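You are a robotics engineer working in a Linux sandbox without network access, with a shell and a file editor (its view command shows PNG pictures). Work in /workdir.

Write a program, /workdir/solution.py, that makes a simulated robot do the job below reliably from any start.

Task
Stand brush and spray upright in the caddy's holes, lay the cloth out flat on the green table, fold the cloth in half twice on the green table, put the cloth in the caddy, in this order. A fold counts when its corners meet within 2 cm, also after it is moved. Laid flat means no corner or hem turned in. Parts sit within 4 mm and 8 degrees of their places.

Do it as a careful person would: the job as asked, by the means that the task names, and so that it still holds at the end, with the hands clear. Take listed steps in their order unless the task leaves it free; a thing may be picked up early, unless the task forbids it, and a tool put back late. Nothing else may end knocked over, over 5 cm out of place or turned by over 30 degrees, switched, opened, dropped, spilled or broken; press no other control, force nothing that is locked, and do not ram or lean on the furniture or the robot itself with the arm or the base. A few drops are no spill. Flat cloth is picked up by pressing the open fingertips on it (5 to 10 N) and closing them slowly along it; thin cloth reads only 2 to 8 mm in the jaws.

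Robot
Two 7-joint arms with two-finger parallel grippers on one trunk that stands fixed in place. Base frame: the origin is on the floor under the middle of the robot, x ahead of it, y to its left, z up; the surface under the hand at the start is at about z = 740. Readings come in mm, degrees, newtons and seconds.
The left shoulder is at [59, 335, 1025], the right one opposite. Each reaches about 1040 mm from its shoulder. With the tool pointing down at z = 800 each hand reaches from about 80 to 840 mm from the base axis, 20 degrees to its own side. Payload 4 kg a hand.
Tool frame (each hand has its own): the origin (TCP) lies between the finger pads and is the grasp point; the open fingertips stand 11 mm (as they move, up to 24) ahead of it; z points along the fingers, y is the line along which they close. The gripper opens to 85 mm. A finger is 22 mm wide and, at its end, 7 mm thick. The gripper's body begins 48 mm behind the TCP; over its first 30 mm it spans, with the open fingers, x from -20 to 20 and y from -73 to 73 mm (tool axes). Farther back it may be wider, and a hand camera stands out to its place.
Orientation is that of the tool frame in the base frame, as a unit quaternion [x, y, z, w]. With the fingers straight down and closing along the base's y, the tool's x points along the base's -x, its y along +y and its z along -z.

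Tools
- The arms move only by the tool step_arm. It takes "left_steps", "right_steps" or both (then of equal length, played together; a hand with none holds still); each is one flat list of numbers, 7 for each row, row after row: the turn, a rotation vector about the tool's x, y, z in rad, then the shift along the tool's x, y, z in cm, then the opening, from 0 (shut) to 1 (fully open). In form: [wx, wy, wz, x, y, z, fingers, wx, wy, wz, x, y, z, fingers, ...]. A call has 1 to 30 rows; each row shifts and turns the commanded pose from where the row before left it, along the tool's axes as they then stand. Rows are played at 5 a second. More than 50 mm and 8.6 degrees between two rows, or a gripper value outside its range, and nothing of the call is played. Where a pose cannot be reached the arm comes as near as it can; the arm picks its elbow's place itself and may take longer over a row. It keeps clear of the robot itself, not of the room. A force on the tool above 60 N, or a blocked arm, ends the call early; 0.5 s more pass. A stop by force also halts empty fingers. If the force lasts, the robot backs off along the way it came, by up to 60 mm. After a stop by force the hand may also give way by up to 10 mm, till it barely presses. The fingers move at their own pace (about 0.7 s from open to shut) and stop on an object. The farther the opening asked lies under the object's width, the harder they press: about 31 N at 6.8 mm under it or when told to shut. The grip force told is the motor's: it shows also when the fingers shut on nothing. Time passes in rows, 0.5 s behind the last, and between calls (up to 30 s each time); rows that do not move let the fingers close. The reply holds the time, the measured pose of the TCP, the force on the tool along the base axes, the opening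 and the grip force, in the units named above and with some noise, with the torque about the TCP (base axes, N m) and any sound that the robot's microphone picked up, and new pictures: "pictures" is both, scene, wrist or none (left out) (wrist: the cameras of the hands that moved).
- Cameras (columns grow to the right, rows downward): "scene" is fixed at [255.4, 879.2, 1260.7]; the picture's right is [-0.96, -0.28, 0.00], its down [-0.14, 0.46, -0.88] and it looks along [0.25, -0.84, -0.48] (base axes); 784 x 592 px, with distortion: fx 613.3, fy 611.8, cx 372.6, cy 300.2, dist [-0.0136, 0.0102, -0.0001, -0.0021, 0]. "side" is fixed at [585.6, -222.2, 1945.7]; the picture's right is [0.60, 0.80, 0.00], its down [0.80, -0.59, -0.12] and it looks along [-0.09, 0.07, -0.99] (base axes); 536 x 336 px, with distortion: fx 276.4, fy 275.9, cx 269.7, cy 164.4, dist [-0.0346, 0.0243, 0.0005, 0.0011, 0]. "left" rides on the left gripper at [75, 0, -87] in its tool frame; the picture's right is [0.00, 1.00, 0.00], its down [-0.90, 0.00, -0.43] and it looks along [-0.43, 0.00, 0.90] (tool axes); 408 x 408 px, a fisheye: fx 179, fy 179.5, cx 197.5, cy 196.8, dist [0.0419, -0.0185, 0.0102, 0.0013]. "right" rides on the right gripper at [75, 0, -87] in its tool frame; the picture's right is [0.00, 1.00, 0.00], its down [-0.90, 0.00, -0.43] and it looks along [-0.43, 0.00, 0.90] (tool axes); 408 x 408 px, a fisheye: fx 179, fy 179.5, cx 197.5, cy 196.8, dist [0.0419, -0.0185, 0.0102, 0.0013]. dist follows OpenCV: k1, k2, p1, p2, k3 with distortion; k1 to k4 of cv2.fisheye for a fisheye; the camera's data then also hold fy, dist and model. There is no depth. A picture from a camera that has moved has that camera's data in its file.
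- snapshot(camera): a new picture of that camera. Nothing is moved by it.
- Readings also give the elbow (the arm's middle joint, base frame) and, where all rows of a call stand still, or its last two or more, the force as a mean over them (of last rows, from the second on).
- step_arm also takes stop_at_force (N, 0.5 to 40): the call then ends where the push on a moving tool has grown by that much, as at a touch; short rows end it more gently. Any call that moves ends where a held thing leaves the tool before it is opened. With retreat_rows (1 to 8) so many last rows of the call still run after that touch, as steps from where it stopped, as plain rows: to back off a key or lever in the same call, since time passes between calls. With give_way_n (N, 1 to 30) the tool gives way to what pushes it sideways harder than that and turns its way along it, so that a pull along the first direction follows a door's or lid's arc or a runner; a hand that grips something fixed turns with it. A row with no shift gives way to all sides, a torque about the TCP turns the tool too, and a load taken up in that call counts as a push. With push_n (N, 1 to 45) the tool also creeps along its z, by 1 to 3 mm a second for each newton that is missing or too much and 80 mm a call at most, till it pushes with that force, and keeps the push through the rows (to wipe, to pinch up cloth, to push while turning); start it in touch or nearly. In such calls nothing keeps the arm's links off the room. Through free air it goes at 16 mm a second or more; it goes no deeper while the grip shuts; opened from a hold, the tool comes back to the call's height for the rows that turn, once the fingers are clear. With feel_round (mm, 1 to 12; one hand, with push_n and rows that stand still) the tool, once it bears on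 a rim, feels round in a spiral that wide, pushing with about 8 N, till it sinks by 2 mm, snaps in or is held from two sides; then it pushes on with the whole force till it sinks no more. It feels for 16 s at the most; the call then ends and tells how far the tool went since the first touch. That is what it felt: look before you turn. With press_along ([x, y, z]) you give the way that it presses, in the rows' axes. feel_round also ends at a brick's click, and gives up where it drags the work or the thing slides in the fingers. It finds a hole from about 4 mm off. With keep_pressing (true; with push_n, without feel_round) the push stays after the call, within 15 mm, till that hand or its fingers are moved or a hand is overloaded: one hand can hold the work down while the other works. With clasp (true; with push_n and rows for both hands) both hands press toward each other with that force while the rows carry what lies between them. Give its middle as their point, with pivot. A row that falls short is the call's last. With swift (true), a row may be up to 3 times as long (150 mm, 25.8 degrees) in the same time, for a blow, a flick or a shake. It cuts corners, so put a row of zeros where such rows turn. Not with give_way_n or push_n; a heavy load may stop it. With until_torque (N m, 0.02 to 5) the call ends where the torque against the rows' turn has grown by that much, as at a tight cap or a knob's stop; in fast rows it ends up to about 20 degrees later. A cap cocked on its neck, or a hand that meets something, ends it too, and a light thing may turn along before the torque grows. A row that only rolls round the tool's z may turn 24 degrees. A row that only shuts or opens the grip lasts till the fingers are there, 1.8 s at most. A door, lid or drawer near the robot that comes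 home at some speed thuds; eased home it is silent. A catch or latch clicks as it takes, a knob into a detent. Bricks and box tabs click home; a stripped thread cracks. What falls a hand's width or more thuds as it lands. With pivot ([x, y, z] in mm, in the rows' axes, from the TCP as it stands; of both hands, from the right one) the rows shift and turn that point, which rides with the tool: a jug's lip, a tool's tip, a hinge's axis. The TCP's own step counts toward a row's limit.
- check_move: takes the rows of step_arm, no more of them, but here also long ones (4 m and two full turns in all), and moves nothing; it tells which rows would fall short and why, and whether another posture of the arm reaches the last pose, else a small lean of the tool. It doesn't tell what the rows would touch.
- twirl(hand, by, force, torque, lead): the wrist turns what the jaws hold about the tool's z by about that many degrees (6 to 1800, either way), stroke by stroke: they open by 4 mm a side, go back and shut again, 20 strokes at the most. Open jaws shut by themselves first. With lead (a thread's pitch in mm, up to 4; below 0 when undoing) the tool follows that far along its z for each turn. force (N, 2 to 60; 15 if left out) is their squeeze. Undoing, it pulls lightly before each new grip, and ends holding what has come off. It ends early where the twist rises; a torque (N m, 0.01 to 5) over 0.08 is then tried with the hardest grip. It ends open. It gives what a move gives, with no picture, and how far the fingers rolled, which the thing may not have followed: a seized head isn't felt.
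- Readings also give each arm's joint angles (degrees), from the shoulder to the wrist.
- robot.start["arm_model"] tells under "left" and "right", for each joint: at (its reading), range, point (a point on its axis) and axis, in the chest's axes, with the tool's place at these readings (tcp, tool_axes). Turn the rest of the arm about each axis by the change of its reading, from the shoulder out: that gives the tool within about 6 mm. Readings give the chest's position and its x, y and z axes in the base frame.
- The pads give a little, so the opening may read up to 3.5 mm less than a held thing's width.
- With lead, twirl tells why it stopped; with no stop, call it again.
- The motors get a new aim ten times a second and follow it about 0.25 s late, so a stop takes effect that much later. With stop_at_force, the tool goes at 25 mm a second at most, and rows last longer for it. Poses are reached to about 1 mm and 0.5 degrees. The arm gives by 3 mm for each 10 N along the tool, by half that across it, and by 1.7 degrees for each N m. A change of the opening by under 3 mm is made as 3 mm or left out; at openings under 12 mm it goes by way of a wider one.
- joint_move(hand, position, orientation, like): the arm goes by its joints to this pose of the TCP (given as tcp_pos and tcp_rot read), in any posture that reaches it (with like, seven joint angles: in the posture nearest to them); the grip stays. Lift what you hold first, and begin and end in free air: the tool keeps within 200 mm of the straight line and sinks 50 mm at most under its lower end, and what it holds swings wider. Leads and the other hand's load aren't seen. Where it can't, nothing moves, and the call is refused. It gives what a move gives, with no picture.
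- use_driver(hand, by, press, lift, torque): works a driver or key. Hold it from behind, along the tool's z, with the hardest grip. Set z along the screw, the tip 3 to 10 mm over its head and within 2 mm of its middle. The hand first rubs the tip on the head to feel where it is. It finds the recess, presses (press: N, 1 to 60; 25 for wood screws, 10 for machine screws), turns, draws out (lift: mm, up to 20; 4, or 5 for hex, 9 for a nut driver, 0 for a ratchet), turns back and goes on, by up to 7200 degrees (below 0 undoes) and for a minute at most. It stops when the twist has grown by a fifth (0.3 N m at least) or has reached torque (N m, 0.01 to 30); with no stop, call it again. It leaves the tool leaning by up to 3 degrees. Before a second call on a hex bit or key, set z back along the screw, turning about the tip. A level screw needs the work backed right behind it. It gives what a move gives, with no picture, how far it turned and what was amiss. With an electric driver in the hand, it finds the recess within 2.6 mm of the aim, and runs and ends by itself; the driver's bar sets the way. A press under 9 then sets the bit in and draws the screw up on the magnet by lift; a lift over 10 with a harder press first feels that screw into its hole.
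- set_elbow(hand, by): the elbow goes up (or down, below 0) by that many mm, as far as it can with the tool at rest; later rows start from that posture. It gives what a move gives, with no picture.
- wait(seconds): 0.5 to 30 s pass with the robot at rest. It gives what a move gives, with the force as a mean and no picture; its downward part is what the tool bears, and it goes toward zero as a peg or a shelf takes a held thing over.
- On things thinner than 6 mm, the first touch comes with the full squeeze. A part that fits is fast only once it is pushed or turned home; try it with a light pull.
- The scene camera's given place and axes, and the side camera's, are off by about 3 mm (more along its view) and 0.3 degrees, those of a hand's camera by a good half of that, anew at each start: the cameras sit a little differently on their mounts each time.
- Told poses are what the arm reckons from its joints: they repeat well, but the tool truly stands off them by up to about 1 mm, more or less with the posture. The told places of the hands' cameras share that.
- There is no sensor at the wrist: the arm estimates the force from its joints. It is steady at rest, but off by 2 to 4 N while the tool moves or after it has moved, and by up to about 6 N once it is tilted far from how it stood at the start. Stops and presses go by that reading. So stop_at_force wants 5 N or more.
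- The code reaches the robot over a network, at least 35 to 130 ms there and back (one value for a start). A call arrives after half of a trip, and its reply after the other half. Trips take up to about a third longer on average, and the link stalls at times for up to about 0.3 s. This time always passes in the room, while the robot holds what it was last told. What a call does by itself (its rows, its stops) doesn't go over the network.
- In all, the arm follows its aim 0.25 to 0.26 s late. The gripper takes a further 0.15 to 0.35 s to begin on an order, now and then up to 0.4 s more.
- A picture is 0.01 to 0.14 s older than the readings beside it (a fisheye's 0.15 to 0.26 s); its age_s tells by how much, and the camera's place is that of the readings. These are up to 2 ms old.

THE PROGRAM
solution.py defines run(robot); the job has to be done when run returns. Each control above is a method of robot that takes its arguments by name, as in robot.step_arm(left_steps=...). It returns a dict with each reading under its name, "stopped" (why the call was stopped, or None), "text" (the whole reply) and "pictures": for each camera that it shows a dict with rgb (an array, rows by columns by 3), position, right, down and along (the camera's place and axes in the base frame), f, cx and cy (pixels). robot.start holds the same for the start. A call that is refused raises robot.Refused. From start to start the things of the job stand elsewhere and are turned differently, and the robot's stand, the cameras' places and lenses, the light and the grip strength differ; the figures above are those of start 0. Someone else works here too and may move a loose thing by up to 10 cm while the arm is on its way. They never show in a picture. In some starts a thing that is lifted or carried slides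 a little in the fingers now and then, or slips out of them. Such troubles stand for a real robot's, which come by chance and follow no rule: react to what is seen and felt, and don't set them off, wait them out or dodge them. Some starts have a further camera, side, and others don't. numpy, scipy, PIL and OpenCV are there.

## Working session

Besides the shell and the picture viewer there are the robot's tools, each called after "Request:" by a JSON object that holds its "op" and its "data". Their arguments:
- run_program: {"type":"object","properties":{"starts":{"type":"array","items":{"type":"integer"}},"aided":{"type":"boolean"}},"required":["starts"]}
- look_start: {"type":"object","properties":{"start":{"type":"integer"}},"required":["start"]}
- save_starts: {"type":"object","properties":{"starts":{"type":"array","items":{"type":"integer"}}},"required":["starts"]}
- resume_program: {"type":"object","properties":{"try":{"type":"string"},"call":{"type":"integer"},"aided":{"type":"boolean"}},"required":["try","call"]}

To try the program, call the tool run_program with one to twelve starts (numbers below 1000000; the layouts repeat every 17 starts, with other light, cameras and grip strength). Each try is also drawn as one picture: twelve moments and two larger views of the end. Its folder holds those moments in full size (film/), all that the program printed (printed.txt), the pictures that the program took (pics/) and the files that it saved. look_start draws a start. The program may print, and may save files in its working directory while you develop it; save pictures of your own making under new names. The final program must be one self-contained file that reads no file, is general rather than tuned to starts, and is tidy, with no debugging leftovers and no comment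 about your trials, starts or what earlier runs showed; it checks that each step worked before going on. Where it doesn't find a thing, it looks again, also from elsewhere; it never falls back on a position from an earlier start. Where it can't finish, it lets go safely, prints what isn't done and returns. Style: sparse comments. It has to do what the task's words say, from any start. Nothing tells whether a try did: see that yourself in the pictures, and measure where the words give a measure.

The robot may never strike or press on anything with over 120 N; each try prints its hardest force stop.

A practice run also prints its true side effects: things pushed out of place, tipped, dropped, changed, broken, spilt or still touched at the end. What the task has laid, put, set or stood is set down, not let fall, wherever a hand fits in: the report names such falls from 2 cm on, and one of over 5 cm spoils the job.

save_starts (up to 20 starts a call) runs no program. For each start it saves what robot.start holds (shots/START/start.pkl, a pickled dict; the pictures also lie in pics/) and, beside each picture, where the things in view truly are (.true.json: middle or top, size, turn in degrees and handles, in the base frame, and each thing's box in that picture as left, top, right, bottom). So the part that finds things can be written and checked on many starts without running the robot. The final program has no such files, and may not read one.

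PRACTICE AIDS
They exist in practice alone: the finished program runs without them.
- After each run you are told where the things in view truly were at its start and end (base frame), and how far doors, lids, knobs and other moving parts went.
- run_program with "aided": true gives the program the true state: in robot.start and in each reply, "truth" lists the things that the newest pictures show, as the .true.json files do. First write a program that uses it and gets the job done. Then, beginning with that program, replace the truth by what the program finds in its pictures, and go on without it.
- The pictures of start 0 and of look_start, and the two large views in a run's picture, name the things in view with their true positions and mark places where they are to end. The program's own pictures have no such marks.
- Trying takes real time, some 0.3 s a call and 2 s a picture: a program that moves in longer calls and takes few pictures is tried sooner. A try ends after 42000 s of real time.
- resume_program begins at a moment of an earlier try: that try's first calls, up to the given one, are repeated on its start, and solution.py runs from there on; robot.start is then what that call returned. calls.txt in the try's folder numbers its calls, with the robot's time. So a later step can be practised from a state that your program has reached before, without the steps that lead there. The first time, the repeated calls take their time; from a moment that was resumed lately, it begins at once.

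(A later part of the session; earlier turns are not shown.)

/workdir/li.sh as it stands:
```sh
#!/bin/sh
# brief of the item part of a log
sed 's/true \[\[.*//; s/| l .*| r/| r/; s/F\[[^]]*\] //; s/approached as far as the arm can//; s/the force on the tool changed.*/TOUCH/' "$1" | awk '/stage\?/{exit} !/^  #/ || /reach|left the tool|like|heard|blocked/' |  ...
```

```bash
cd /workdir; d=$(ls -d runs/* | tail -1); ./li.sh $d/log.txt | head -50
```

```text
== 01 spray call=4 t=53.4 real=32 
   hover spray [ 582.9 -347.6  250. ] -> [ 587.  -346.6  245.6] 0.81 true ([587.0, -346.0, 757.0], 90)
   finger room 28.66
  #10 t=65.4  | r [580.7, -359.9, 971.6] w25.1 g0.1 j[-32, 32, -29, 84, -5, 61, -104] heard: thud stopped in row 5 (right hand): the held thing left the tool; the commanded pose is now the m
  #12 t=81.2 {'hand': 'right', 'position': [628.2, -64.1, 969.6], 'like': [0, 55, -30, 130, 0, -75, 30], 'orientation': [0.7997348700637907, 0.17729695222108632, 0.559980384587829, -0.124144
  #16 t=105.0 {'hand': 'right', 'position': [400.7, -329.9, 1040.2], 'like': [-5, 10, 0, 100, 0, 70, -90], 'orientation': [-0.7071067811859922, 0.7071067811871029, 0.0, 0.0]} | r [400.8, -33
== 02 spray call=20 t=106.8 real=161 
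   hover spray [ 576.3 -380.   252.5] -> [ 579.4 -378.7  247.5] 0.82 true ([579.0, -378.0, 757.0], 90)
   finger room 38.44
  #29 t=131.6 {'stop_at_force': 6} | r [628.3, -63.7, 831.1] w33.8 g38.0 j[-18, 90, -67, 124, 176, 77, -106] right hand out of reach, : row 2 (row 2: joint 5 at its end (1 is at the shoulder
  #32 t=145.3 {'hand': 'right', 'position': [399.5, -330.0, 1040.6], 'like': [-5, 10, 0, 100, 0, 70, -90], 'orientation': [-0.7071067811859922, 0.7071067811871029, 0.0, 0.0]} | r [400.2, -33
== 03 spray call=36 t=148.6 real=287 
   hover spray [635.  -61.8] -> [638.2 -55.8] 0.73 true ([639.0, -58.0, 796.0], 0)
   at grip [638.2 -55.8] -> [638.3 -55.9] 0.59 true ([639.0, -58.0, 796.0], 0)
   gripped [638.2 -55.6 807.3] -> [637.7 -55.9 740. ] true ([638.0, -58.0, 796.0], 0)
   slip [-3. -1.] 0.63 ([478.0, -430.0, 844.0], 0)
   hole [ 479.5 -373. ] -> [ 477.4 -368.9] 17.00 0.38 true [ 477.5 -370. ] ([478.0, -430.0, 844.0], 0)
   seat height -0.10 at [0.6 0.5]
   in hole? spray 0.46 ([478.0, -370.0, 800.0], 0)
```

```bash
cd /workdir && mkdir -p dev/old/r059 && cp dev/*.py dev/old/r059/ && wc -l dev/{base,motion,geom,shape,see,hang,dbg,hands,items,cloth,job}.py && cat dev/items.py
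```

```text
  101 dev/base.py
  100 dev/motion.py
   72 dev/geom.py
  182 dev/shape.py
  241 dev/see.py
   39 dev/hang.py
   96 dev/dbg.py
   88 dev/hands.py
  235 dev/items.py
  532 dev/cloth.py
   94 dev/job.py
 1780 total


# ---------------------------------------------------------------- brush and spray

CARRY = 48.0


def gap_to_line(p, a, b):
    return norm(a + (b - a) * np.clip((p - a) @ (b - a) / (norm(b - a) ** 2 + 1e-9), 0, 1) - p)


class ItemWork(Bench):
    def spot(self, item, least):
        for sight in self.sights:
            sight.discount(self.caddy.solids())
        return item.find(self.sights, self.on_table, least)

    def locate(self, item):
        """From afar a thing is a few blurred pixels: each further look asks for less, and a close one follows."""
        for turn in range(4):
            if turn or not self.sights:
                self.look_around(turn)
                self.find_caddy(self.sights[:1], again=True)
            x = self.spot(item, 0.35 - 0.08 * turn)
            if x is not None:
                return x
        raise Trouble(f"the {item.name} is not to be seen")

    def neighbours(self, item):
        return [x[:2] for k, x in self.places.items() if k is not item]

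    def setting_yaw(self, h, item):
        yaw = self.caddy.yaw + 90 * self.side[item]
        return pick_yaw(h, self.caddy.hole(self.side[item]), yaw, 360)

    def stance(self, h, item, xy):
        """Yaw and lean for taking an upright thing from above, clear of its neighbour."""
        def worth(a):
            d = toward(a[0])
            room = min([max(abs((n - xy) @ d) - 20 - a[1], abs((n - xy) @ perp(d)) - 65) for n in self.neighbours(item)] + [45])
            return room - a[1] - abs(a[0] - self.setting_yaw(h, item)) / 20
        ways = [vec(yaw, lean, 0) for yaw in range(0, 360, 10) for lean in range(0, 41, 8) if yaw_margin(h, xy, yaw) > 25
                and all(in_reach(h, P(xy, TOP + z), (yaw, lean, 0)) for z in (50, 145))]
        if not ways:
            raise Trouble(f"the {item.name} is out of reach")
        return max(ways, key=worth)

    def close_look(self, h, item, x, pose):
        """Hover over a thing till it is seen where it was expected; pose gives the hand's angles for a place."""
        for _ in range(4):
            a = pose(x)
            self.move(*self.rise([h], 170), {h: to(P(x, TOP + 170), a, 85)}, REST)
            self.sights = [Sight(self.look(h))]
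            seen = self.spot(item, 0.35)
            log("   hover", item.name, x, "->", seen, seen is not None and share_seen(self.sights, item.solids(*item.pose(seen))), "true", true_item(self.robot, item))  #D
            if seen is None or len(seen) != len(x):
                return None
            x, moved = seen, norm(seen[:2] - x[:2])
            if moved < 15:
                return x

    def take(self, h, item, xy):
        """Grip an upright thing; gives where its foot is in the tool's frame, as the camera sees it."""
        xy = self.close_look(h, item, xy, lambda xy: self.stance(h, item, xy))
        if xy is None:
            return None
        a, wide = self.a[h].round(), 2 * item.radius + 28
        self.move({h: to(P(xy, TOP + 150), a, wide)})
        stopped = self.move({h: to(P(xy, TOP + item.grip), a)}, stop_at_force=9)["stopped"]
        sight = Sight(self.look(h), gripping=True)
        seen = item.foot_seen(sight.cam, P(xy, TOP))[:2]
        log("   at grip", xy, "->", seen, share_seen([sight], item.solids(P(seen, TOP))), "true", true_item(self.robot, item))  #D
        if not stopped and norm(seen - xy) < 7 and share_seen([sight], item.solids(P(seen, TOP))) > 0.5:
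            self.move({h: to(w=2 * item.radius + 4)}, {h: to(w=2 * item.radius - 9), "rows": 2})
            if self.grips(h, item):
                sight = Sight(self.look(h), gripping=True)
                seen = item.foot_seen(sight.cam, P(self.p[h], TOP))
                log("   gripped", self.p[h], "->", seen, "true", true_item(self.robot, item))  #D
                self.seating = item.slip_seen(sight, seen, self.R[h][:, 1])[0]
                return self.R[h].T @ (seen - self.p[h])
        self.move({h: to(w=wide)}, {"rows": 2}, *self.rise([h], 170))

    def grips(self, h, item):
        return self.w[h] < 2 * item.radius and -5 < self.width(h) - 2 * item.radius < 10

    def carry(self, h, item, xy, a):
        """Take the held thing to a place, low over the table and round its neighbour."""
        here, z = self.p[h][:2], TOP + CARRY + item.grip
        routes = [[xy]] + [[n + toward(k) * 100, xy] for n in self.neighbours(item) for k in range(0, 360, 20)]

        def cost(route):
            legs = list(zip([here] + route, route))
            room = min([gap_to_line(n, *leg) for n in self.neighbours(item) for leg in legs] + [66])
            return sum(norm(q - p) for p, q in legs) - 20 * room + 500 * (not self.on_table(route[0], 20))
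        route = min(routes, key=cost)
        turns = [self.a[h] + (a - self.a[h]) * (k + 1) / len(route) for k in range(len(route))]
        self.move({h: to(P(here, z))}, *[{h: to(P(p, z), turn)} for p, turn in zip(route, turns)], REST, speed=150)
        return self.grips(h, item)

    def has_slipped(self, h, item, foot, sight):
        seating, share = item.slip_seen(sight, self.p[h] + self.R[h] @ foot, self.R[h][:, 1])
        log("   slip", seating - self.seating, share, true_item(self.robot, item))  #D
        return share < 0.45 or (np.abs(seating - self.seating) > (11, 9)).any()

    def sight_hole(self, h, item, foot):
        """Carry the thing beside its hole and find the hole from straight above."""
        lean, side = round(self.a[h][1]), self.side[item]
        for _ in range(4):
            hole, yaw = self.caddy.hole(side), self.setting_yaw(h, item)
            if not self.carry(h, item, hole + toward(yaw) * 56, vec(yaw, lean, 0)):
                return None
            sight = Sight(self.look(h), gripping=True)
            if self.has_slipped(h, item, foot, sight):
                return None
            if not self.find_caddy([sight]):
                self.find_caddy([Sight(self.look(name)) for name in (other(h), "scene")])
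            elif norm(self.caddy.hole(side) - hole) < 12:
                xy, _, clearness = find_hole(sight.cam, self.caddy.hole(side), item.bore + np.arange(-0.75, 0.8, 0.25))
                log("   hole", hole, "->", xy, float(_), clearness, "true", vec(*T(self.robot, "caddy")["centre"][:2]) + vec(107.5, 40 * self.side[item]), true_item(self.robot, item))  #D
                if clearness > 0.2:
                    return xy
        return None

    def seat(self, h, item, hole, foot):
        """Lower the thing into the hole; where it lands on the rim, lift it and try beside."""
        floor, d = TOP + Caddy.FLOOR, toward(self.a[h][0])

        def shift(xy, z):
            return {h: to(P(xy, z) - self.R[h] @ foot)}

        def now():
            return self.p[h] + self.R[h] @ foot
        self.move(shift(hole, TOP + CARRY), REST, speed=120)
        beside = sorted(((1.5 * i, 1.7 * (j + i % 2 / 2)) for i in range(-3, 4) for j in range(-2, 2)),
                        key=lambda p: math.hypot(p[0], 1.3 * p[1]))
        aim = hole
        for ahead, left in beside[1:16]:
            self.move(shift(aim, floor - 3), stop_at_force=6)
            log("   seat height", now()[2] - floor, "at", now()[:2] - hole)  #D
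            if now()[2] < floor + 22 or not self.grips(h, item):
                break
            self.move(shift(hole + d * ahead + perp(d) * left, now()[2] + 4))
            aim = now()
        return now()[2] < floor + 22 and self.grips(h, item)

    def set_down(self, h, item, foot, a):
        """Stand the held thing on a free part of the table and let it go."""
        def shift(z):
            return {h: to(P(spot, TOP + z) - pose_rot(a) @ foot, a)}
        spots = [vec(x, self.mid + y) for x in (640, 690) for y in (-60, -130, 10)]
        spot = max(spots, key=lambda p: min([norm(p - n) for n in self.neighbours(item)] + [150]))
        self.move(*self.rise([h], 240), {other(h): to(vec(300, OUT[other(h)] * 420, TOP + 360))})
        self.move(shift(160), speed=150)
        # A level hand only gets down to the table with its wrist bent upward.
        if a[1] > 45 and self.joints(h)[5] > 0:
            self.change_posture(h, a, [0, 55, -30, 130, 0, -75, 30])
        self.move(shift(55), speed=150)
        if self.grips(h, item):
            self.move(shift(-8), stop_at_force=6)
        clear = self.p[h] - self.R[h][:, 2] * 60
        self.move({h: to(w=85)}, {"rows": 3}, {h: to(clear)}, {h: to(P(clear, TOP + 230))}, speed=150)

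    def finger_room(self, item, xy, across):
        fingers = [xy + across * side * (item.radius + 20) for side in (1, -1)]
        return min(min([self.caddy.clearance(p)] + [norm(p - n) - 55 for n in self.neighbours(item)]) for p in fingers)

    def draw_out(self, h, item, xy, across):
        """Press two fingertips on a lying thing that is too hemmed in to be gripped, and draw it into the open."""
        away = max((across, -across), key=lambda d: sum(self.finger_room(item, xy + d * k, across) for k in (10, 30, 55)))
        yaw = pick_yaw(h, xy, heading(across) + 90, now=self.a[h][0], shun=self.neighbours(item))
        a = tip_to(h, P(xy + away * 70, TOP + 70), yaw, lean=-25 * away)["a"]
        middle, z = P(xy, TOP + item.radius), pose_rot(a)[:, 2]
        self.move({h: to(middle - z * 140, a, 1.5 * item.radius)})
        self.move({h: to(middle - z * (TIP + 4))}, stop_at_force=6)
        self.move({h: to(), "rows": 2}, {h: to(self.p[h] + P(away * 55, 0))}, push_n=5, speed=50)
        self.move({h: to(self.p[h] - z * 30)}, {h: tip_to(h, P(xy + away * 55, TOP + 170), yaw)}, speed=120)

    def stand_up(self, h, item, x):
        """Take a lying thing across its middle, turn it upright and stand it on the table."""
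        def pose(x):
            return vec(pick_yaw(h, x[:2], x[2] + 180, 360), -20, 0)
        x = self.close_look(h, item, x, pose)
        if x is None:
            return
        a, (foot, axis) = pose(x), item.pose(x)
        grip, across = (foot + axis * 62)[:2], perp(axis)
        log("   finger room", self.finger_room(item, grip, across))  #D
        if self.finger_room(item, grip, across) > 14:
            low = P(grip, TOP + 7) - TIP * pose_rot(a)[:, 2]
            self.move({h: to(low + UP * 90, a, 2 * item.radius + 26)})
            self.move({h: to(low)}, stop_at_force=9)
            if self.p[h][2] < low[2] + 7:
                self.move({h: to(w=2 * item.radius - 9)}, {"rows": 3})
                if self.grips(h, item):
                    self.set_down(h, item, self.R[h].T @ (foot - self.p[h]), vec(205, 70, 0))
                return
            self.move(*self.rise([h], 170))
        self.draw_out(h, item, (foot + axis * 48)[:2], across)

    def put_in(self, h, item, xy):
        foot = self.take(h, item, xy)
        hole = None if foot is None else self.sight_hole(h, item, foot)
        if hole is not None and self.seat(h, item, hole, foot):
            self.move({h: to(w=2 * item.radius + 16)}, {"rows": 2}, *self.rise([h], 180), {h: to(w=85)}, REST, speed=150)
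            return True
        if self.grips(h, item):
            self.set_down(h, item, foot, self.a[h].copy())
        return False

    def in_hole(self, item, h="right"):
        """Whether the thing's colour shows over its hole, to this hand's camera or from elsewhere."""
        self.sights = [Sight(self.look(h))]
        for turn in range(3):
            if turn:
                self.look_around(turn - 1)
            if self.find_caddy(self.sights, again=True):
                solids = item.solids(P(self.caddy.hole(self.side[item]), TOP + Caddy.FLOOR), sunk=Caddy.BLOCK - Caddy.FLOOR)
                share = share_seen(self.sights, [(pts, colour if colour == item.mark[0] else None) for pts, colour in solids])
                log("   in hole?", item.name, share, true_item(self.robot, item))  #D
                if share > 0:
                    return True
        return False

    def stand_in_hole(self, item, h="right"):
        for _ in range(12):
            x = self.places[item] = self.locate(item)
            note(self, item.name)  #D
            if len(x) == 3:
                self.stand_up(h, item, x)
            elif (norm(x - self.caddy.hole(self.side[item])) < 15 or self.put_in(h, item, x)) and self.in_hole(item, h):
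                self.places[item] = self.caddy.hole(self.side[item])
                return
            self.untangle(h)
            self.sights = []
        raise Trouble(f"the {item.name} does not stand in its hole")
```

```bash
cd /workdir && cat dev/base.py dev/motion.py dev/dbg.py && cat mk.sh mx.sh && cat dev/x17.py
```

```text
import math
import numpy as np
import cv2
from scipy import ndimage
from scipy.spatial.transform import Rotation as Rot

HANDS = ("left", "right")
UP = np.array([0.0, 0.0, 1.0])
R_DOWN = np.diag([-1.0, 1.0, -1.0])
TOP = 740.0
SIDE = 315.0


def vec(*a):
    return np.array(a, float)


def unit(v):
    v = np.asarray(v, float)
    return v / (np.linalg.norm(v) + 1e-12)


def norm(v):
    return float(np.linalg.norm(v))


def rot(axis, deg):
    return Rot.from_rotvec(unit(axis) * math.radians(deg)).as_matrix()


def tints(f):
    """Lightness, and by what shares of it green exceeds red and blue."""
    s = f.sum(-1) + 30
    return s, (f[..., 1] - f[..., 0]) / s, (f[..., 1] - f[..., 2]) / s


def balanced(rgb):
    """The picture with the camera's cast taken out, so that the table always has the same green."""
    f = np.array(rgb, np.float32)
    smooth = cv2.GaussianBlur(f, (0, 0), 1.0)
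    s, r, b = tints(smooth)
    table = smooth[(r + b > 0.075) & (r + b < 0.19) & (np.abs(r - b) < 0.15) & (s > 150)]
    if len(table) < 500:
        return f
    gain = vec(132, 160, 133) / np.median(table, 0)
    return np.minimum(f * gain, 255 * gain.min()).astype(np.float32)


class Cam:
    def __init__(self, pic):
        self.rgb = balanced(pic["rgb"])
        self.p = np.array(pic["position"], float)
        u, _, vt = np.linalg.svd(np.array([pic["right"], pic["down"], pic["along"]], float))
        self.R = u @ vt
        self.f = np.array([pic["f"], pic.get("fy", pic["f"])], float)
        self.c = np.array([pic["cx"], pic["cy"]], float)
        self.fish = pic.get("model") == "fisheye"
        self.k = np.zeros(5)
        k = np.ravel(pic.get("dist", []))
        self.k[:len(k)] = k
        self.h, self.w = self.rgb.shape[:2]

    def _bend(self, t):
        k, s = self.k, t * t
        return t * (1 + s * (k[0] + s * (k[1] + s * (k[2] + s * k[3]))))

    def _warp(self, xy):
        k = self.k
        x, y = xy[..., 0], xy[..., 1]
        s = np.minimum(x * x + y * y, 3.0)
        g = 1 + s * (k[0] + s * (k[1] + s * k[4]))
        return np.stack([x * g + 2 * k[2] * x * y + k[3] * (s + 2 * x * x),
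                         y * g + k[2] * (s + 2 * y * y) + 2 * k[3] * x * y], -1)

    def project(self, P):
        q = (np.asarray(P, float) - self.p) @ self.R.T
        if self.fish:
            r = np.hypot(q[..., 0], q[..., 1]) + 1e-9
            xy = q[..., :2] * (self._bend(np.minimum(np.arctan2(r, q[..., 2]), 1.6)) / r)[..., None]
        else:
            xy = self._warp(q[..., :2] / np.maximum(q[..., 2:], 1e-3))
        return xy * self.f + self.c

    def rays(self, uv):
        xy = (np.asarray(uv, float) - self.c) / self.f
        if self.fish:
            r = np.hypot(xy[..., 0], xy[..., 1]) + 1e-9
            grid = np.linspace(0, 1.7, 600)
            t = np.interp(r, self._bend(grid), grid)
            q = np.concatenate([xy * (np.sin(t) / r)[..., None], np.cos(t)[..., None]], -1)
        else:
            g = xy.copy()
            for _ in range(6):
                g += xy - self._warp(g)
            q = np.concatenate([g, np.ones_like(g[..., :1])], -1)
            q /= np.linalg.norm(q, axis=-1, keepdims=True)
        return q @ self.R

    def on_plane(self, uv, z):
        d = self.rays(uv)
        return self.p + d * ((z - self.p[2]) / np.minimum(d[..., 2], -1e-3))[..., None]


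SHOULDER = {"left": vec(59, 335), "right": vec(59, -335)}
OUT = {"left": 1, "right": -1}
INWARD = {"left": 270, "right": 90}
REST = {"rows": 2}


def pose_rot(a):
    lean = Rot.from_rotvec(np.radians([a[2], a[1], 0.0])).as_matrix()
    return rot(UP, a[0]) @ R_DOWN @ lean


def pose_angles(R, near):
    z = R.T @ -UP
    s = math.hypot(z[0], z[1])
    t = math.degrees(math.atan2(s, z[2])) / max(s, 1e-9)
    pitch, roll = -z[0] * t, z[1] * t
    flat = R @ pose_rot((0, pitch, roll)).T
    yaw = math.degrees(math.atan2(flat[1, 0], flat[0, 0]))
    return vec(near + (yaw - near + 180) % 360 - 180, pitch, roll)


def to(p=None, a=None, w=None):
    return {"p": p, "a": a, "w": w}


class Arms:
    def __init__(self, robot):
        self.robot = robot
        self.p, self.R, self.a, self.w = {}, {}, {h: vec(0, 0, 0) for h in HANDS}, {}
        self.read(robot.start)
        for h in HANDS:
            self.w[h] = min(85.0, self.width(h))
            az = self.azimuth(h, self.p[h])
            j7 = self.joints(h)[6] * OUT[h]
            self.a[h] = pose_angles(self.R[h], az + 180 - j7)

    @staticmethod
    def azimuth(h, p):
        d = p[:2] - SHOULDER[h]
        return math.degrees(math.atan2(d[1], d[0]))

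    def read(self, r):
        self.last = r
        for h in HANDS:
            self.p[h] = vec(*r[h + "_tcp_pos"])
            self.R[h] = Rot.from_quat(r[h + "_tcp_rot"]).as_matrix()
            self.a[h] = pose_angles(self.R[h], self.a[h][0])
        return r

    def width(self, h):
        return self.last[h + "_width"]

    def joints(self, h):
        return self.last[h + "_joint angles"]

    def look(self, name):
        return Cam(self.robot.snapshot(camera=name)["pictures"][name])

    def move(self, *legs, speed=230.0, **opts):
        """Each leg is a dict of hand -> to(...), with optional 'rows' or 'speed'."""
        hands = [h for h in HANDS if any(h in leg for leg in legs)]
        at = {h: (self.p[h], self.a[h], self.w[h]) for h in hands}
        path = {h: [] for h in hands}
        for leg in legs:
            goal, n = {}, leg.get("rows", 1)
            for h in hands:
                t = leg.get(h, to())
                p = at[h][0] if t["p"] is None else np.array(t["p"], float)
                a = at[h][1] if t["a"] is None else np.pad(np.ravel(t["a"]).astype(float), (0, 3))[:3]
                goal[h] = (p, a, at[h][2] if t["w"] is None else t["w"])
                n = max(n, math.ceil(norm(p - at[h][0]) / min(47.0, leg.get("speed", speed) / 5)),
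                        math.ceil((norm(a[1:] - at[h][1][1:]) ** 2 * 1.2 + (a[0] - at[h][1][0]) ** 2) ** 0.5 / 7.6))
            for h in hands:
                for i in range(1, n + 1):
                    path[h].append(tuple(u + (v - u) * i / n for u, v in zip(at[h], goal[h])))
            at = goal
        total = len(path[hands[0]])
        size = math.ceil(total / math.ceil(total / 30))
        prev = {h: (self.p[h], self.R[h]) for h in hands}
        for k in range(0, total, size):
            steps = {}
            for h in hands:
                p0, R0 = prev[h]
                rows = []
                for p, a, w in path[h][k:k + size]:
                    R = pose_rot(a)
                    turn, shift = Rot.from_matrix(R0.T @ R).as_rotvec(), R0.T @ (p - p0) / 10
                    rows += [*turn, *shift, min(1.0, max(0.0, w / 85))]
                    p0, R0 = p, R
                prev[h] = (p0, R0)
                steps[h + "_steps"] = [round(float(x), 5) for x in rows]
            r = self.robot.step_arm(**steps, **opts)
            for h in hands:
                _, self.a[h], self.w[h] = path[h][min(total, k + size) - 1]
            self.read(r)
            if r["stopped"]:
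                break
        return r


import time as _time, pickle as _pickle, os as _os
_LOG = open("log.txt", "a")
_N = [0]
SHOW = []
_T0 = _time.time()
try:
    K = int(_os.getcwd().split("start")[-1].split("_")[0])
except ValueError:
    K = 0
np.set_printoptions(precision=1, suppress=True, linewidth=200)


def log(*a):
    print(*[("%.2f" % x if isinstance(x, float) else x) for x in a], file=_LOG, flush=True)


def T(rb, name):
    return rb.things.get(name) or {"top": [0, 0, 0], "centre": [0, 0, 0], "tilt": None}


def true_item(rb, item):
    t = T(rb, "dusting brush" if item.name == "brush" else "screen spray")
    return t["centre"], t["tilt"]


class Spy:
    def __init__(self, robot):
        self._r, self.start, self.Refused = robot, robot.start, robot.Refused
        self.n, self.t, self.things = 0, 0, {}
        self.learn(robot.start)

    def learn(self, r):
        for t in (r.get("truth") or []):
            if "centre" in t or t["name"] != "caddy":
                self.things[t["name"]] = t
        self.cloth = self.things.get("cloth")

    def __getattr__(self, name):
        f = getattr(self._r, name)

        def call(**k):
            r = f(**k)
            self.n += 1
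            self.t = r.get("time", self.t)
            if name == "snapshot":
                self.learn(r)
            elif name != "check_move":
                extra = [l for l in r["text"].split("\n") if not l.startswith(("left_", "right_", "chest", "time")) and "joints allow" not in l]
                hs = [h for h in HANDS if h + "_steps" in k or k.get("hand") == h]
                log(f"  #{self.n} t={self.t}", {a: b for a, b in k.items() if not a.endswith("steps")} or "",
                    *[f"| {h[0]} {r[h+'_tcp_pos']} F{r[h+'_force']} w{r[h+'_width']} g{r[h+'_grasp_force']} j{[round(j) for j in r[h+'_joint angles']]}" for h in hs], *[e[:220] for e in extra])
            return r
        return call


def peek(job, tag, cam="scene"):
    job.robot.snapshot(camera=cam)
    t = job.robot.cloth
    if t:
        log("   peek", tag, job.robot.n, [[round(x, 1) for x in c] for c in t["own_corners"]], "top", t["top_z"], "tip", job.tip("right"))


def note(job, tag, s=None, marks=(), lines=()):
    rb = job.robot
    t = rb.cloth
    _N[0] += 1
    log(f"== {_N[0]:02d} {tag} call={rb.n} t={rb.t} real={_time.time()-_T0:.0f}", "" if not t else f"true {[[round(x) for x in c] for c in t['own_corners']]} top {t['top_z']} open {t['lies_open']}")
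    if SHOW:
        ims = []
        for f, m, tips in SHOW:
            im = np.ascontiguousarray(np.clip(f, 0, 255).astype(np.uint8)[..., ::-1])
            cv2.drawContours(im, cv2.findContours(m.astype(np.uint8), cv2.RETR_EXTERNAL, cv2.CHAIN_APPROX_NONE)[0], -1, (0, 255, 255), 1)
            for c in tips:
                cv2.circle(im, (int(c[0]), int(c[1])), 5, (0, 0, 255), 1)
            ims.append(im)
        cv2.imwrite(f"{_N[0]:02d}_{tag}.png", np.hstack(ims))
        SHOW.clear()
    if s is not None:
        im = np.ascontiguousarray(np.clip(s.image * 1.2, 0, 255).astype(np.uint8)[..., ::-1])
        px = lambda p: tuple(int(round(x)) for x in (np.array(p[:2]) - s.origin)[::-1])
        if s.area:
            for q in s.corners:
                cv2.circle(im, px(q.tip), 4, (0, 0, 255) if q.worth > 0.5 else (0, 200, 255) if q.worth > 0.15 else (128, 128, 128), 1)
            log("     area %.3f whole %s" % (s.area / 9e4, s.whole), *[f"[{q.tip} a{q.angle:.0f} r{q.runs} b{q.blunt:.1f} w{q.worth:.2f}]" for q in s.corners if q.worth > 0.1])
        for c in (t["own_corners"] if t else []):
            cv2.drawMarker(im, px(c), (255, 255, 255), cv2.MARKER_CROSS, 7)
        for a, b, c in lines:
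            cv2.circle(im, px(a), 6, (255, 0, 255), 2)
            cv2.arrowedLine(im, px(b), px(c), (255, 0, 255), 2)
        for g, y in marks:
            d = toward(y[0])
            for sg in (1, -1):
                cv2.line(im, px(g + perp(d) * sg * 17 - d * 11), px(g + perp(d) * sg * 17 + d * 11), (255, 0, 255), 3)
        cv2.imwrite(f"{_N[0]:02d}_{tag}.png", im[::-1, ::-1])
#!/bin/sh
cd /workdir/dev; cat "$@" > ../solution.py; python3 -m py_compile ../solution.py && echo ok; date
#!/bin/sh
cd /workdir; ./mk.sh base.py motion.py geom.py shape.py see.py hang.py dbg.py hands.py items.py cloth.py job.py xz.py "$@"


def run(robot):
    robot = Spy(robot)
    job = Z(robot)
    job.setup((184, 880, -486, 402), (347, -333))
    job.side, job.sights = {BRUSH: 1, SPRAY: -1}, []
    try:
        job.places = {BRUSH: job.caddy.hole(1)}
        job.stand_in_hole(SPRAY)
    except Trouble as t:
        log("TROUBLE", t)
    job.clear_hands()
```

```bash
cd /workdir && cat dev/hands.py dev/job.py && grep -n "^  #" runs/059_start136/log.txt | cut -c1-260 | sed -n 1,45p
```

```text
# ---------------------------------------------------------------- what all steps share

class Trouble(Exception):
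    pass


class Bench(Arms):
    """The robot at its table."""
    caddy = None

    def tip(self, h):
        return self.p[h] + TIP * self.R[h][:, 2]

    def holds(self, h):
        return self.w[h] == 0 and self.width(h) > 0.5

    def on_table(self, xy, margin=0):
        return self.near + margin < xy[0] < self.far - margin and self.right + margin < xy[1] < self.left - margin

    def park(self, h):
        at = vec(400, self.mid + OUT[h] * 330, TOP + 300)
        return to(at, vec(pick_yaw(h, at, 180 + OUT[h] * 60, now=self.a[h][0]), 0, 0))

    def camera_over(self, h, xy, height, yaw, lean=0):
        lens = pose_rot(leaned(yaw, toward(yaw) * lean)) @ vec(75, 0, -87 - TIP)
        return tip_to(h, P(xy, TOP + height) - lens, yaw, 85, toward(yaw) * lean)

    def rise(self, hands, height):
        low = {h: to(P(self.p[h], TOP + height)) for h in hands if self.p[h][2] < TOP + height - 10}
        return [low] if low else []

    def raise_elbows(self):
        for h in HANDS:
            if abs(self.joints(h)[2]) > 15:
                self.read(self.robot.set_elbow(hand=h, by=200))

    def change_posture(self, h, a, joints):
        """Give the hand these angles where it is, in the posture nearest to these joints, if the arm can."""
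        try:
            reply = self.robot.joint_move(hand=h, position=self.p[h].tolist(), like=joints,
                                          orientation=Rot.from_matrix(pose_rot(a)).as_quat().tolist())
        except self.robot.Refused:
            return
        self.a[h] = a
        self.read(reply)

    def untangle(self, h):
        """Bring an empty arm whose wrist has flipped or whose elbow has sunk back to its plain posture."""
        if self.joints(h)[5] < 0 or abs(self.joints(h)[2]) > 50:
            self.move(*self.rise([h], 110), {h: self.park(h)})
            self.change_posture(h, vec(INWARD[h], 0, 0), [5 * OUT[h], 10, 0, 100, 0, 70, -90])

    def look_around(self, turn=0):
        """Pictures of the whole table, from other places at each turn."""
        x, y = ((530, 0), (620, 60), (440, -50))[turn % 3]
        self.move(*self.rise(HANDS, 220), {"left": self.camera_over("left", vec(x - 30, y + 200), 470, 270),
                                           "right": self.camera_over("right", vec(x, y - 320), 470, 90)}, REST)
        self.sights = [Sight(self.look(name)) for name in ("right", "left", "scene")]

    def find_caddy(self, sights, again=False):
        """Finds the caddy anew, or with again only where it seems moved; gives the picture that shows it."""
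        for sight in sights:
            if again and share_seen([sight], self.caddy.solids()) > 0.85:
                return sight
            caddy = self.caddy and self.caddy.refit(sight)
            if not caddy or share_seen([sight], caddy.solids()) < 0.8:
                caddy = Caddy.find(sight, (self.near, self.far, self.right, self.left))
            if caddy:
                self.caddy, self.mid = caddy, max(0, caddy.centre[1] + Caddy.HALF + 215)
                return sight

    def find_fixtures(self):
        for turn in range(3):
            self.look_around(turn)
            edges = find_table(self.sights[:2])
            if edges:
                self.near, self.far, self.right, self.left = edges
                sight = self.find_caddy(self.sights[:2])
                if sight:
                    break
        else:
            raise Trouble("the table or the caddy is not to be seen")
        bores = {side: find_hole(sight.cam, self.caddy.hole(side), np.arange(11, 20, 0.5))[1] for side in (1, -1)}
        narrow = min(bores, key=bores.get)
        self.side = {BRUSH: narrow, SPRAY: -narrow}
        log("table", edges, "caddy", self.caddy.centre, self.caddy.yaw, bores, "true", T(self.robot, "green table")["top"], T(self.robot, "caddy")["centre"])  #D


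# ---------------------------------------------------------------- the job

class Job(ItemWork, Smoothing, Folding):
    STEPS = ("stand the brush in the caddy", "stand the spray in the caddy", "lay the cloth out flat",
             "fold the cloth in half", "fold the cloth a second time", "put the cloth in the caddy")
    done = 0
    cap = 900  #D

    def stage(self, s):
        """How many of the cloth's four steps its outline bears out."""
        corners, stray = s.quad()
        sides = np.sort(np.linalg.norm(corners - np.roll(corners, 1, 0), axis=1))
        skew = abs(norm(corners[0] - corners[2]) - norm(corners[1] - corners[3]))
        tc = np.array(self.robot.cloth["own_corners"]) if self.robot.cloth else np.zeros((4, 3))  #D
        gaps = np.sort([norm(tc[i] - tc[j]) for i in range(4) for j in range(i)]).round()  #D
        log("   stage? area %.3f stray %.1f skew %.1f whole %s" % (s.area / SIDE ** 2, stray, skew, s.whole), sides, "gaps", gaps, "open", self.robot.cloth and self.robot.cloth["lies_open"])  #D
        if not s.whole:
            return 0
        if s.area > 0.6 * SIDE ** 2: log("   slack", [round(SIDE - norm(p - q)) for p, _, q in s.chords()[::2]], [round(b[2]) for b in s.blunt_corners()])  #D
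        if s.area > 0.925 * SIDE ** 2 and stray < 14 and skew < 30:
            shortest = min(norm(end - start) for end, _, start in s.chords())
            return int(shortest > SIDE - 18 - self.relaid and all(missing < 6 for *_, missing in s.blunt_corners()))
        ease = self.ease()
        if sides[0] > 132 and sides[1] < 161.5 + ease and SIDE - 18 < sides[2] and sides[3] < SIDE + 16 and stray < 20:
            return 2
        if s.area > 0.2 * SIDE ** 2 and sides[3] < 174 + ease and all(self.caddy.room(p) < 0 for p in corners):
            return 4
        return 3 * (sides[0] > 135 and sides[3] < 169 + ease and stray < 20)

    def stand_items(self):
        self.raise_elbows()
        self.find_fixtures()
        self.places = {item: self.locate(item) for item in (BRUSH, SPRAY)}
        sights = self.sights
        for item in self.places:
            self.sights = sights
            self.stand_in_hole(item)
            self.done += 1

    def do_cloth(self, stage=0):
        at = vec(480, self.mid + 120 * (not stage))
        while self.last["time"] < 1600 + 100 * stage:
            s = self.survey(at, (1.5, 3, 6, 10)[stage])
            seen = self.stage(s)
            stage = seen if seen <= stage + 1 else 0
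            self.done, at, ear, stroke = 2 + stage, s.centre, self.pick_ear(s), self.pick_stroke(s)
            if self.robot.t > self.cap + 150 * (stage > 0) and stage < 4:  #D
                note(self, "end%d" % stage, s)  #D
                raise Trouble("cap")  #D
            if stage == 4:
                note(self, "end4", s)  #D
                return
            if ear:
                note(self, "wipeear", s, lines=[(ear[2] - ear[3] * 50, ear[2], ear[2] + ear[3] * 30)])  #D
                self.turn_out(*ear)
            elif stroke:
                note(self, "wipe", s, lines=[stroke[:3]])  #D
                log("   stroke", "%d@%d/%d" % (stroke[3], heading(stroke[2] - stroke[1]), depth_in(s.c, stroke[1])))  #D
                self.smooth(*stroke)
                stage = 0
            elif stage and self.edge is None:
                self.take_bearings(s)
            else:
                at = (self.open_out, self.halve, self.quarter, self.stow)[stage](s)
            self.put_down()
        raise Trouble("the cloth would not take its shape")

    def check_items(self):
        for item in (BRUSH, SPRAY):
            if not self.in_hole(item):
                self.stand_in_hole(item)

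    def clear_hands(self):
        self.put_down()
        self.move(*self.rise(HANDS, 200), {h: self.park(h) for h in HANDS})


def run(robot):
    robot = Spy(robot)  #D
    job = Job(robot)
    try:
        job.stand_items()
        job.do_cloth()
        job.check_items()
    except (Trouble, robot.Refused) as trouble:
        log("TROUBLE", trouble)  #D
        print(f"Stopped, as {trouble}. Not done: {'; '.join(Job.STEPS[job.done:]) or 'the last check'}.")
    try:
        job.clear_hands()
    except robot.Refused as refusal:
        print(f"The hands are not clear: {refusal}")
    log("end real", _time.time() - _T0, "t", robot.t, "done", job.done)  #D
1:  #1 t=53.4  | l [500.1, 125.1, 1122.9] F[0.5, -0.4, -0.7] w85.1 g0.1 j[39, 25, 26, 62, -10, 95, -107] | r [529.1, -245.1, 1123.2] F[1.7, 0.2, 3.0] w82.8 g0.1 j[-6, 25, -29, 63, 12, 94, -109]
3:  #5 t=56.2  | r [582.4, -347.6, 909.7] F[1.7, 1.9, 0.9] w82.8 g0.0 j[-30, 38, -28, 88, -4, 54, -100]
6:  #7 t=57.8  | r [581.1, -359.6, 859.8] F[0.1, -0.2, 0.5] w59.7 g0.1 j[-32, 41, -27, 93, -3, 45, -101]
7:  #8 t=61.9 {'stop_at_force': 9} | r [581.7, -358.9, 769.0] F[3.2, 1.9, 2.4] w59.7 g0.0 j[-30, 50, -24, 96, -2, 33, -98]
8:  #9 t=63.9  | r [581.8, -359.0, 769.3] F[3.2, 1.9, 2.3] w33.8 g38.1 j[-30, 50, -24, 96, -2, 33, -98]
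9:  #10 t=65.4  | l [500.1, 125.1, 1123.0] F[2.2, -0.7, -0.7] w85.1 g0.0 j[39, 25, 26, 62, -10, 95, -107] | r [580.7, -359.9, 971.6] F[1.5, 1.3, 2.0] w25.1 g0.1 j[-32, 32, -29, 84, -5, 61, -104] heard: thud stopped in row 5 (right hand): the held thing left th
10:  #11 t=70.9  | r [628.2, -64.1, 969.6] F[1.1, 1.6, 0.0] w25.5 g0.0 j[-5, 43, -43, 126, 164, 55, -146]
11:  #12 t=81.2 {'hand': 'right', 'position': [628.2, -64.1, 969.6], 'like': [0, 55, -30, 130, 0, -75, 30], 'orientation': [0.7997348700637907, 0.17729695222108632, 0.559980384587829, -0.12414466244681138]} | r [628.5, -64.4, 969.7] F[1.3, 0.5, -0.4] w25.5 g0.
12:  #13 t=82.7  | r [628.4, -64.2, 864.3] F[-1.3, 2.6, 0.6] w25.1 g0.2 j[-2, 60, -36, 126, -5, -70, 32]
13:  #14 t=85.8  | r [577.0, -88.7, 970.4] F[-0.5, 0.8, 1.3] w84.7 g0.1 j[-7, 40, -43, 136, -13, -62, 30]
14:  #15 t=90.0  | r [400.7, -329.9, 1040.2] F[0.7, 2.0, 1.3] w84.7 g0.1 j[-40, 9, -46, 101, -173, -73, 112]
15:  #16 t=105.0 {'hand': 'right', 'position': [400.7, -329.9, 1040.2], 'like': [-5, 10, 0, 100, 0, 70, -90], 'orientation': [-0.7071067811859922, 0.7071067811871029, 0.0, 0.0]} | r [400.8, -330.2, 1040.1] F[0.9, -0.6, 1.2] w84.7 g0.0 j[-4, 6, -4, 102, 0, 72, 
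16:  #17 t=106.8  | l [500.2, 125.1, 1123.0] F[-0.1, -1.8, -1.7] w85.1 g0.1 j[39, 25, 26, 62, -10, 95, -107] | r [530.1, -244.4, 1122.3] F[-0.1, 2.0, 1.7] w84.7 g0.1 j[6, 23, -6, 63, 2, 94, -102]
18:  #21 t=109.4  | r [575.7, -381.6, 910.9] F[-0.2, 2.6, 1.7] w84.7 g0.0 j[-20, 35, -5, 87, -20, 59, -80]
21:  #23 t=111.0  | r [574.7, -392.1, 860.0] F[1.4, 1.5, 2.9] w60.0 g0.2 j[-21, 39, -4, 92, -23, 50, -80]
22:  #24 t=115.2 {'stop_at_force': 9} | r [574.2, -391.7, 769.5] F[-0.4, 1.8, 2.4] w60.0 g0.2 j[-23, 48, -7, 95, -24, 39, -75]
23:  #25 t=117.1  | r [574.3, -391.7, 769.7] F[-0.8, 1.7, 1.6] w33.8 g38.0 j[-23, 48, -7, 95, -24, 38, -75]
24:  #26 t=121.0  | l [299.1, 419.3, 1100.1] F[1.0, 0.0, 0.1] w85.1 g0.2 j[28, -12, 38, 105, 8, 85, -81] | r [573.7, -391.4, 979.6] F[1.4, 1.0, 2.2] w33.8 g38.2 j[-21, 30, -4, 83, -20, 67, -87]
25:  #27 t=127.0  | r [627.4, -64.4, 970.8] F[1.6, 1.4, -0.9] w33.8 g37.5 j[7, 37, -25, 127, 171, 52, -162]
26:  #28 t=128.4  | r [628.5, -64.8, 863.9] F[2.6, 2.8, 2.2] w33.8 g37.7 j[0, 60, -35, 126, 175, 70, -148]
27:  #29 t=131.6 {'stop_at_force': 6} | r [628.3, -63.7, 831.1] F[-0.7, 0.5, -0.5] w33.8 g38.0 j[-18, 90, -67, 124, 176, 77, -106] right hand out of reach, approached as far as the arm can: row 2 (row 2: joint 5 at its end (1 is at the shoulder); short by 28.0
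28:  #30 t=136.1  | r [578.0, -87.4, 968.8] F[-1.7, 0.9, 1.4] w85.1 g0.1 j[-22, 72, -84, 136, 153, 81, -104]
29:  #31 t=139.8  | r [399.5, -330.0, 1040.6] F[1.3, 3.1, 2.5] w85.1 g0.1 j[-54, 51, -111, 100, 47, 99, -118]
30:  #32 t=145.3 {'hand': 'right', 'position': [399.5, -330.0, 1040.6], 'like': [-5, 10, 0, 100, 0, 70, -90], 'orientation': [-0.7071067811859922, 0.7071067811871029, 0.0, 0.0]} | r [400.2, -330.2, 1039.9] F[0.4, 4.3, 1.4] w85.1 g0.1 j[-5, 6, -5, 102, 0, 73, -
31:  #33 t=148.6  | l [500.0, 125.7, 1123.2] F[0.2, -1.2, -0.8] w85.1 g0.1 j[39, 24, 25, 62, -10, 95, -107] | r [529.0, -245.5, 1123.9] F[2.2, -0.4, 1.8] w85.1 g0.0 j[6, 23, -7, 64, 3, 94, -102]
33:  #37 t=154.9  | r [636.6, -63.4, 910.4] F[-0.4, -0.5, 0.5] w85.1 g0.0 j[11, 57, -40, 50, 33, 82, 49]
35:  #39 t=156.4  | r [638.2, -55.7, 889.4] F[0.7, 1.0, 1.9] w62.3 g0.2 j[11, 58, -39, 51, 33, 79, 48]
36:  #40 t=160.3 {'stop_at_force': 9} | r [638.3, -55.6, 807.6] F[0.3, 0.3, 1.3] w62.3 g0.1 j[11, 63, -37, 56, 34, 70, 46]
38:  #42 t=162.1  | r [638.2, -55.6, 807.3] F[0.4, 0.5, 1.5] w33.4 g38.1 j[11, 63, -37, 57, 34, 70, 46]
40:  #44 t=167.0  | r [478.3, -428.2, 855.5] F[1.1, 1.7, 0.6] w33.4 g37.8 j[-43, 39, -46, 104, 34, 52, 72]
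43:  #46 t=168.7  | r [478.1, -368.7, 855.3] F[2.1, 1.0, 1.9] w33.4 g38.2 j[-35, 37, -45, 106, 34, 51, 64]
44:  #47 t=171.5 {'stop_at_force': 6} | r [478.5, -368.1, 811.2] F[0.6, 0.4, 1.3] w33.4 g37.9 j[-32, 41, -41, 109, 38, 44, 60] stopped in row 2 (right hand): the force on the tool changed by as much as was asked; the commanded pose now lies on the row's line, 
46:  #48 t=175.0  | r [478.2, -368.2, 920.0] F[0.1, 0.8, 0.2] w85.1 g0.0 j[-38, 32, -49, 102, 27, 60, 69]
48:  #50 t=177.9  | l [399.8, 330.1, 1040.6] F[0.3, -1.9, -1.0] w85.1 g0.1 j[24, 5, 26, 103, -2, 72, -57] | r [400.8, -330.8, 1041.2] F[0.2, 1.2, 0.8] w85.1 g0.1 j[-56, 16, -70, 100, 16, 75, 103]
```

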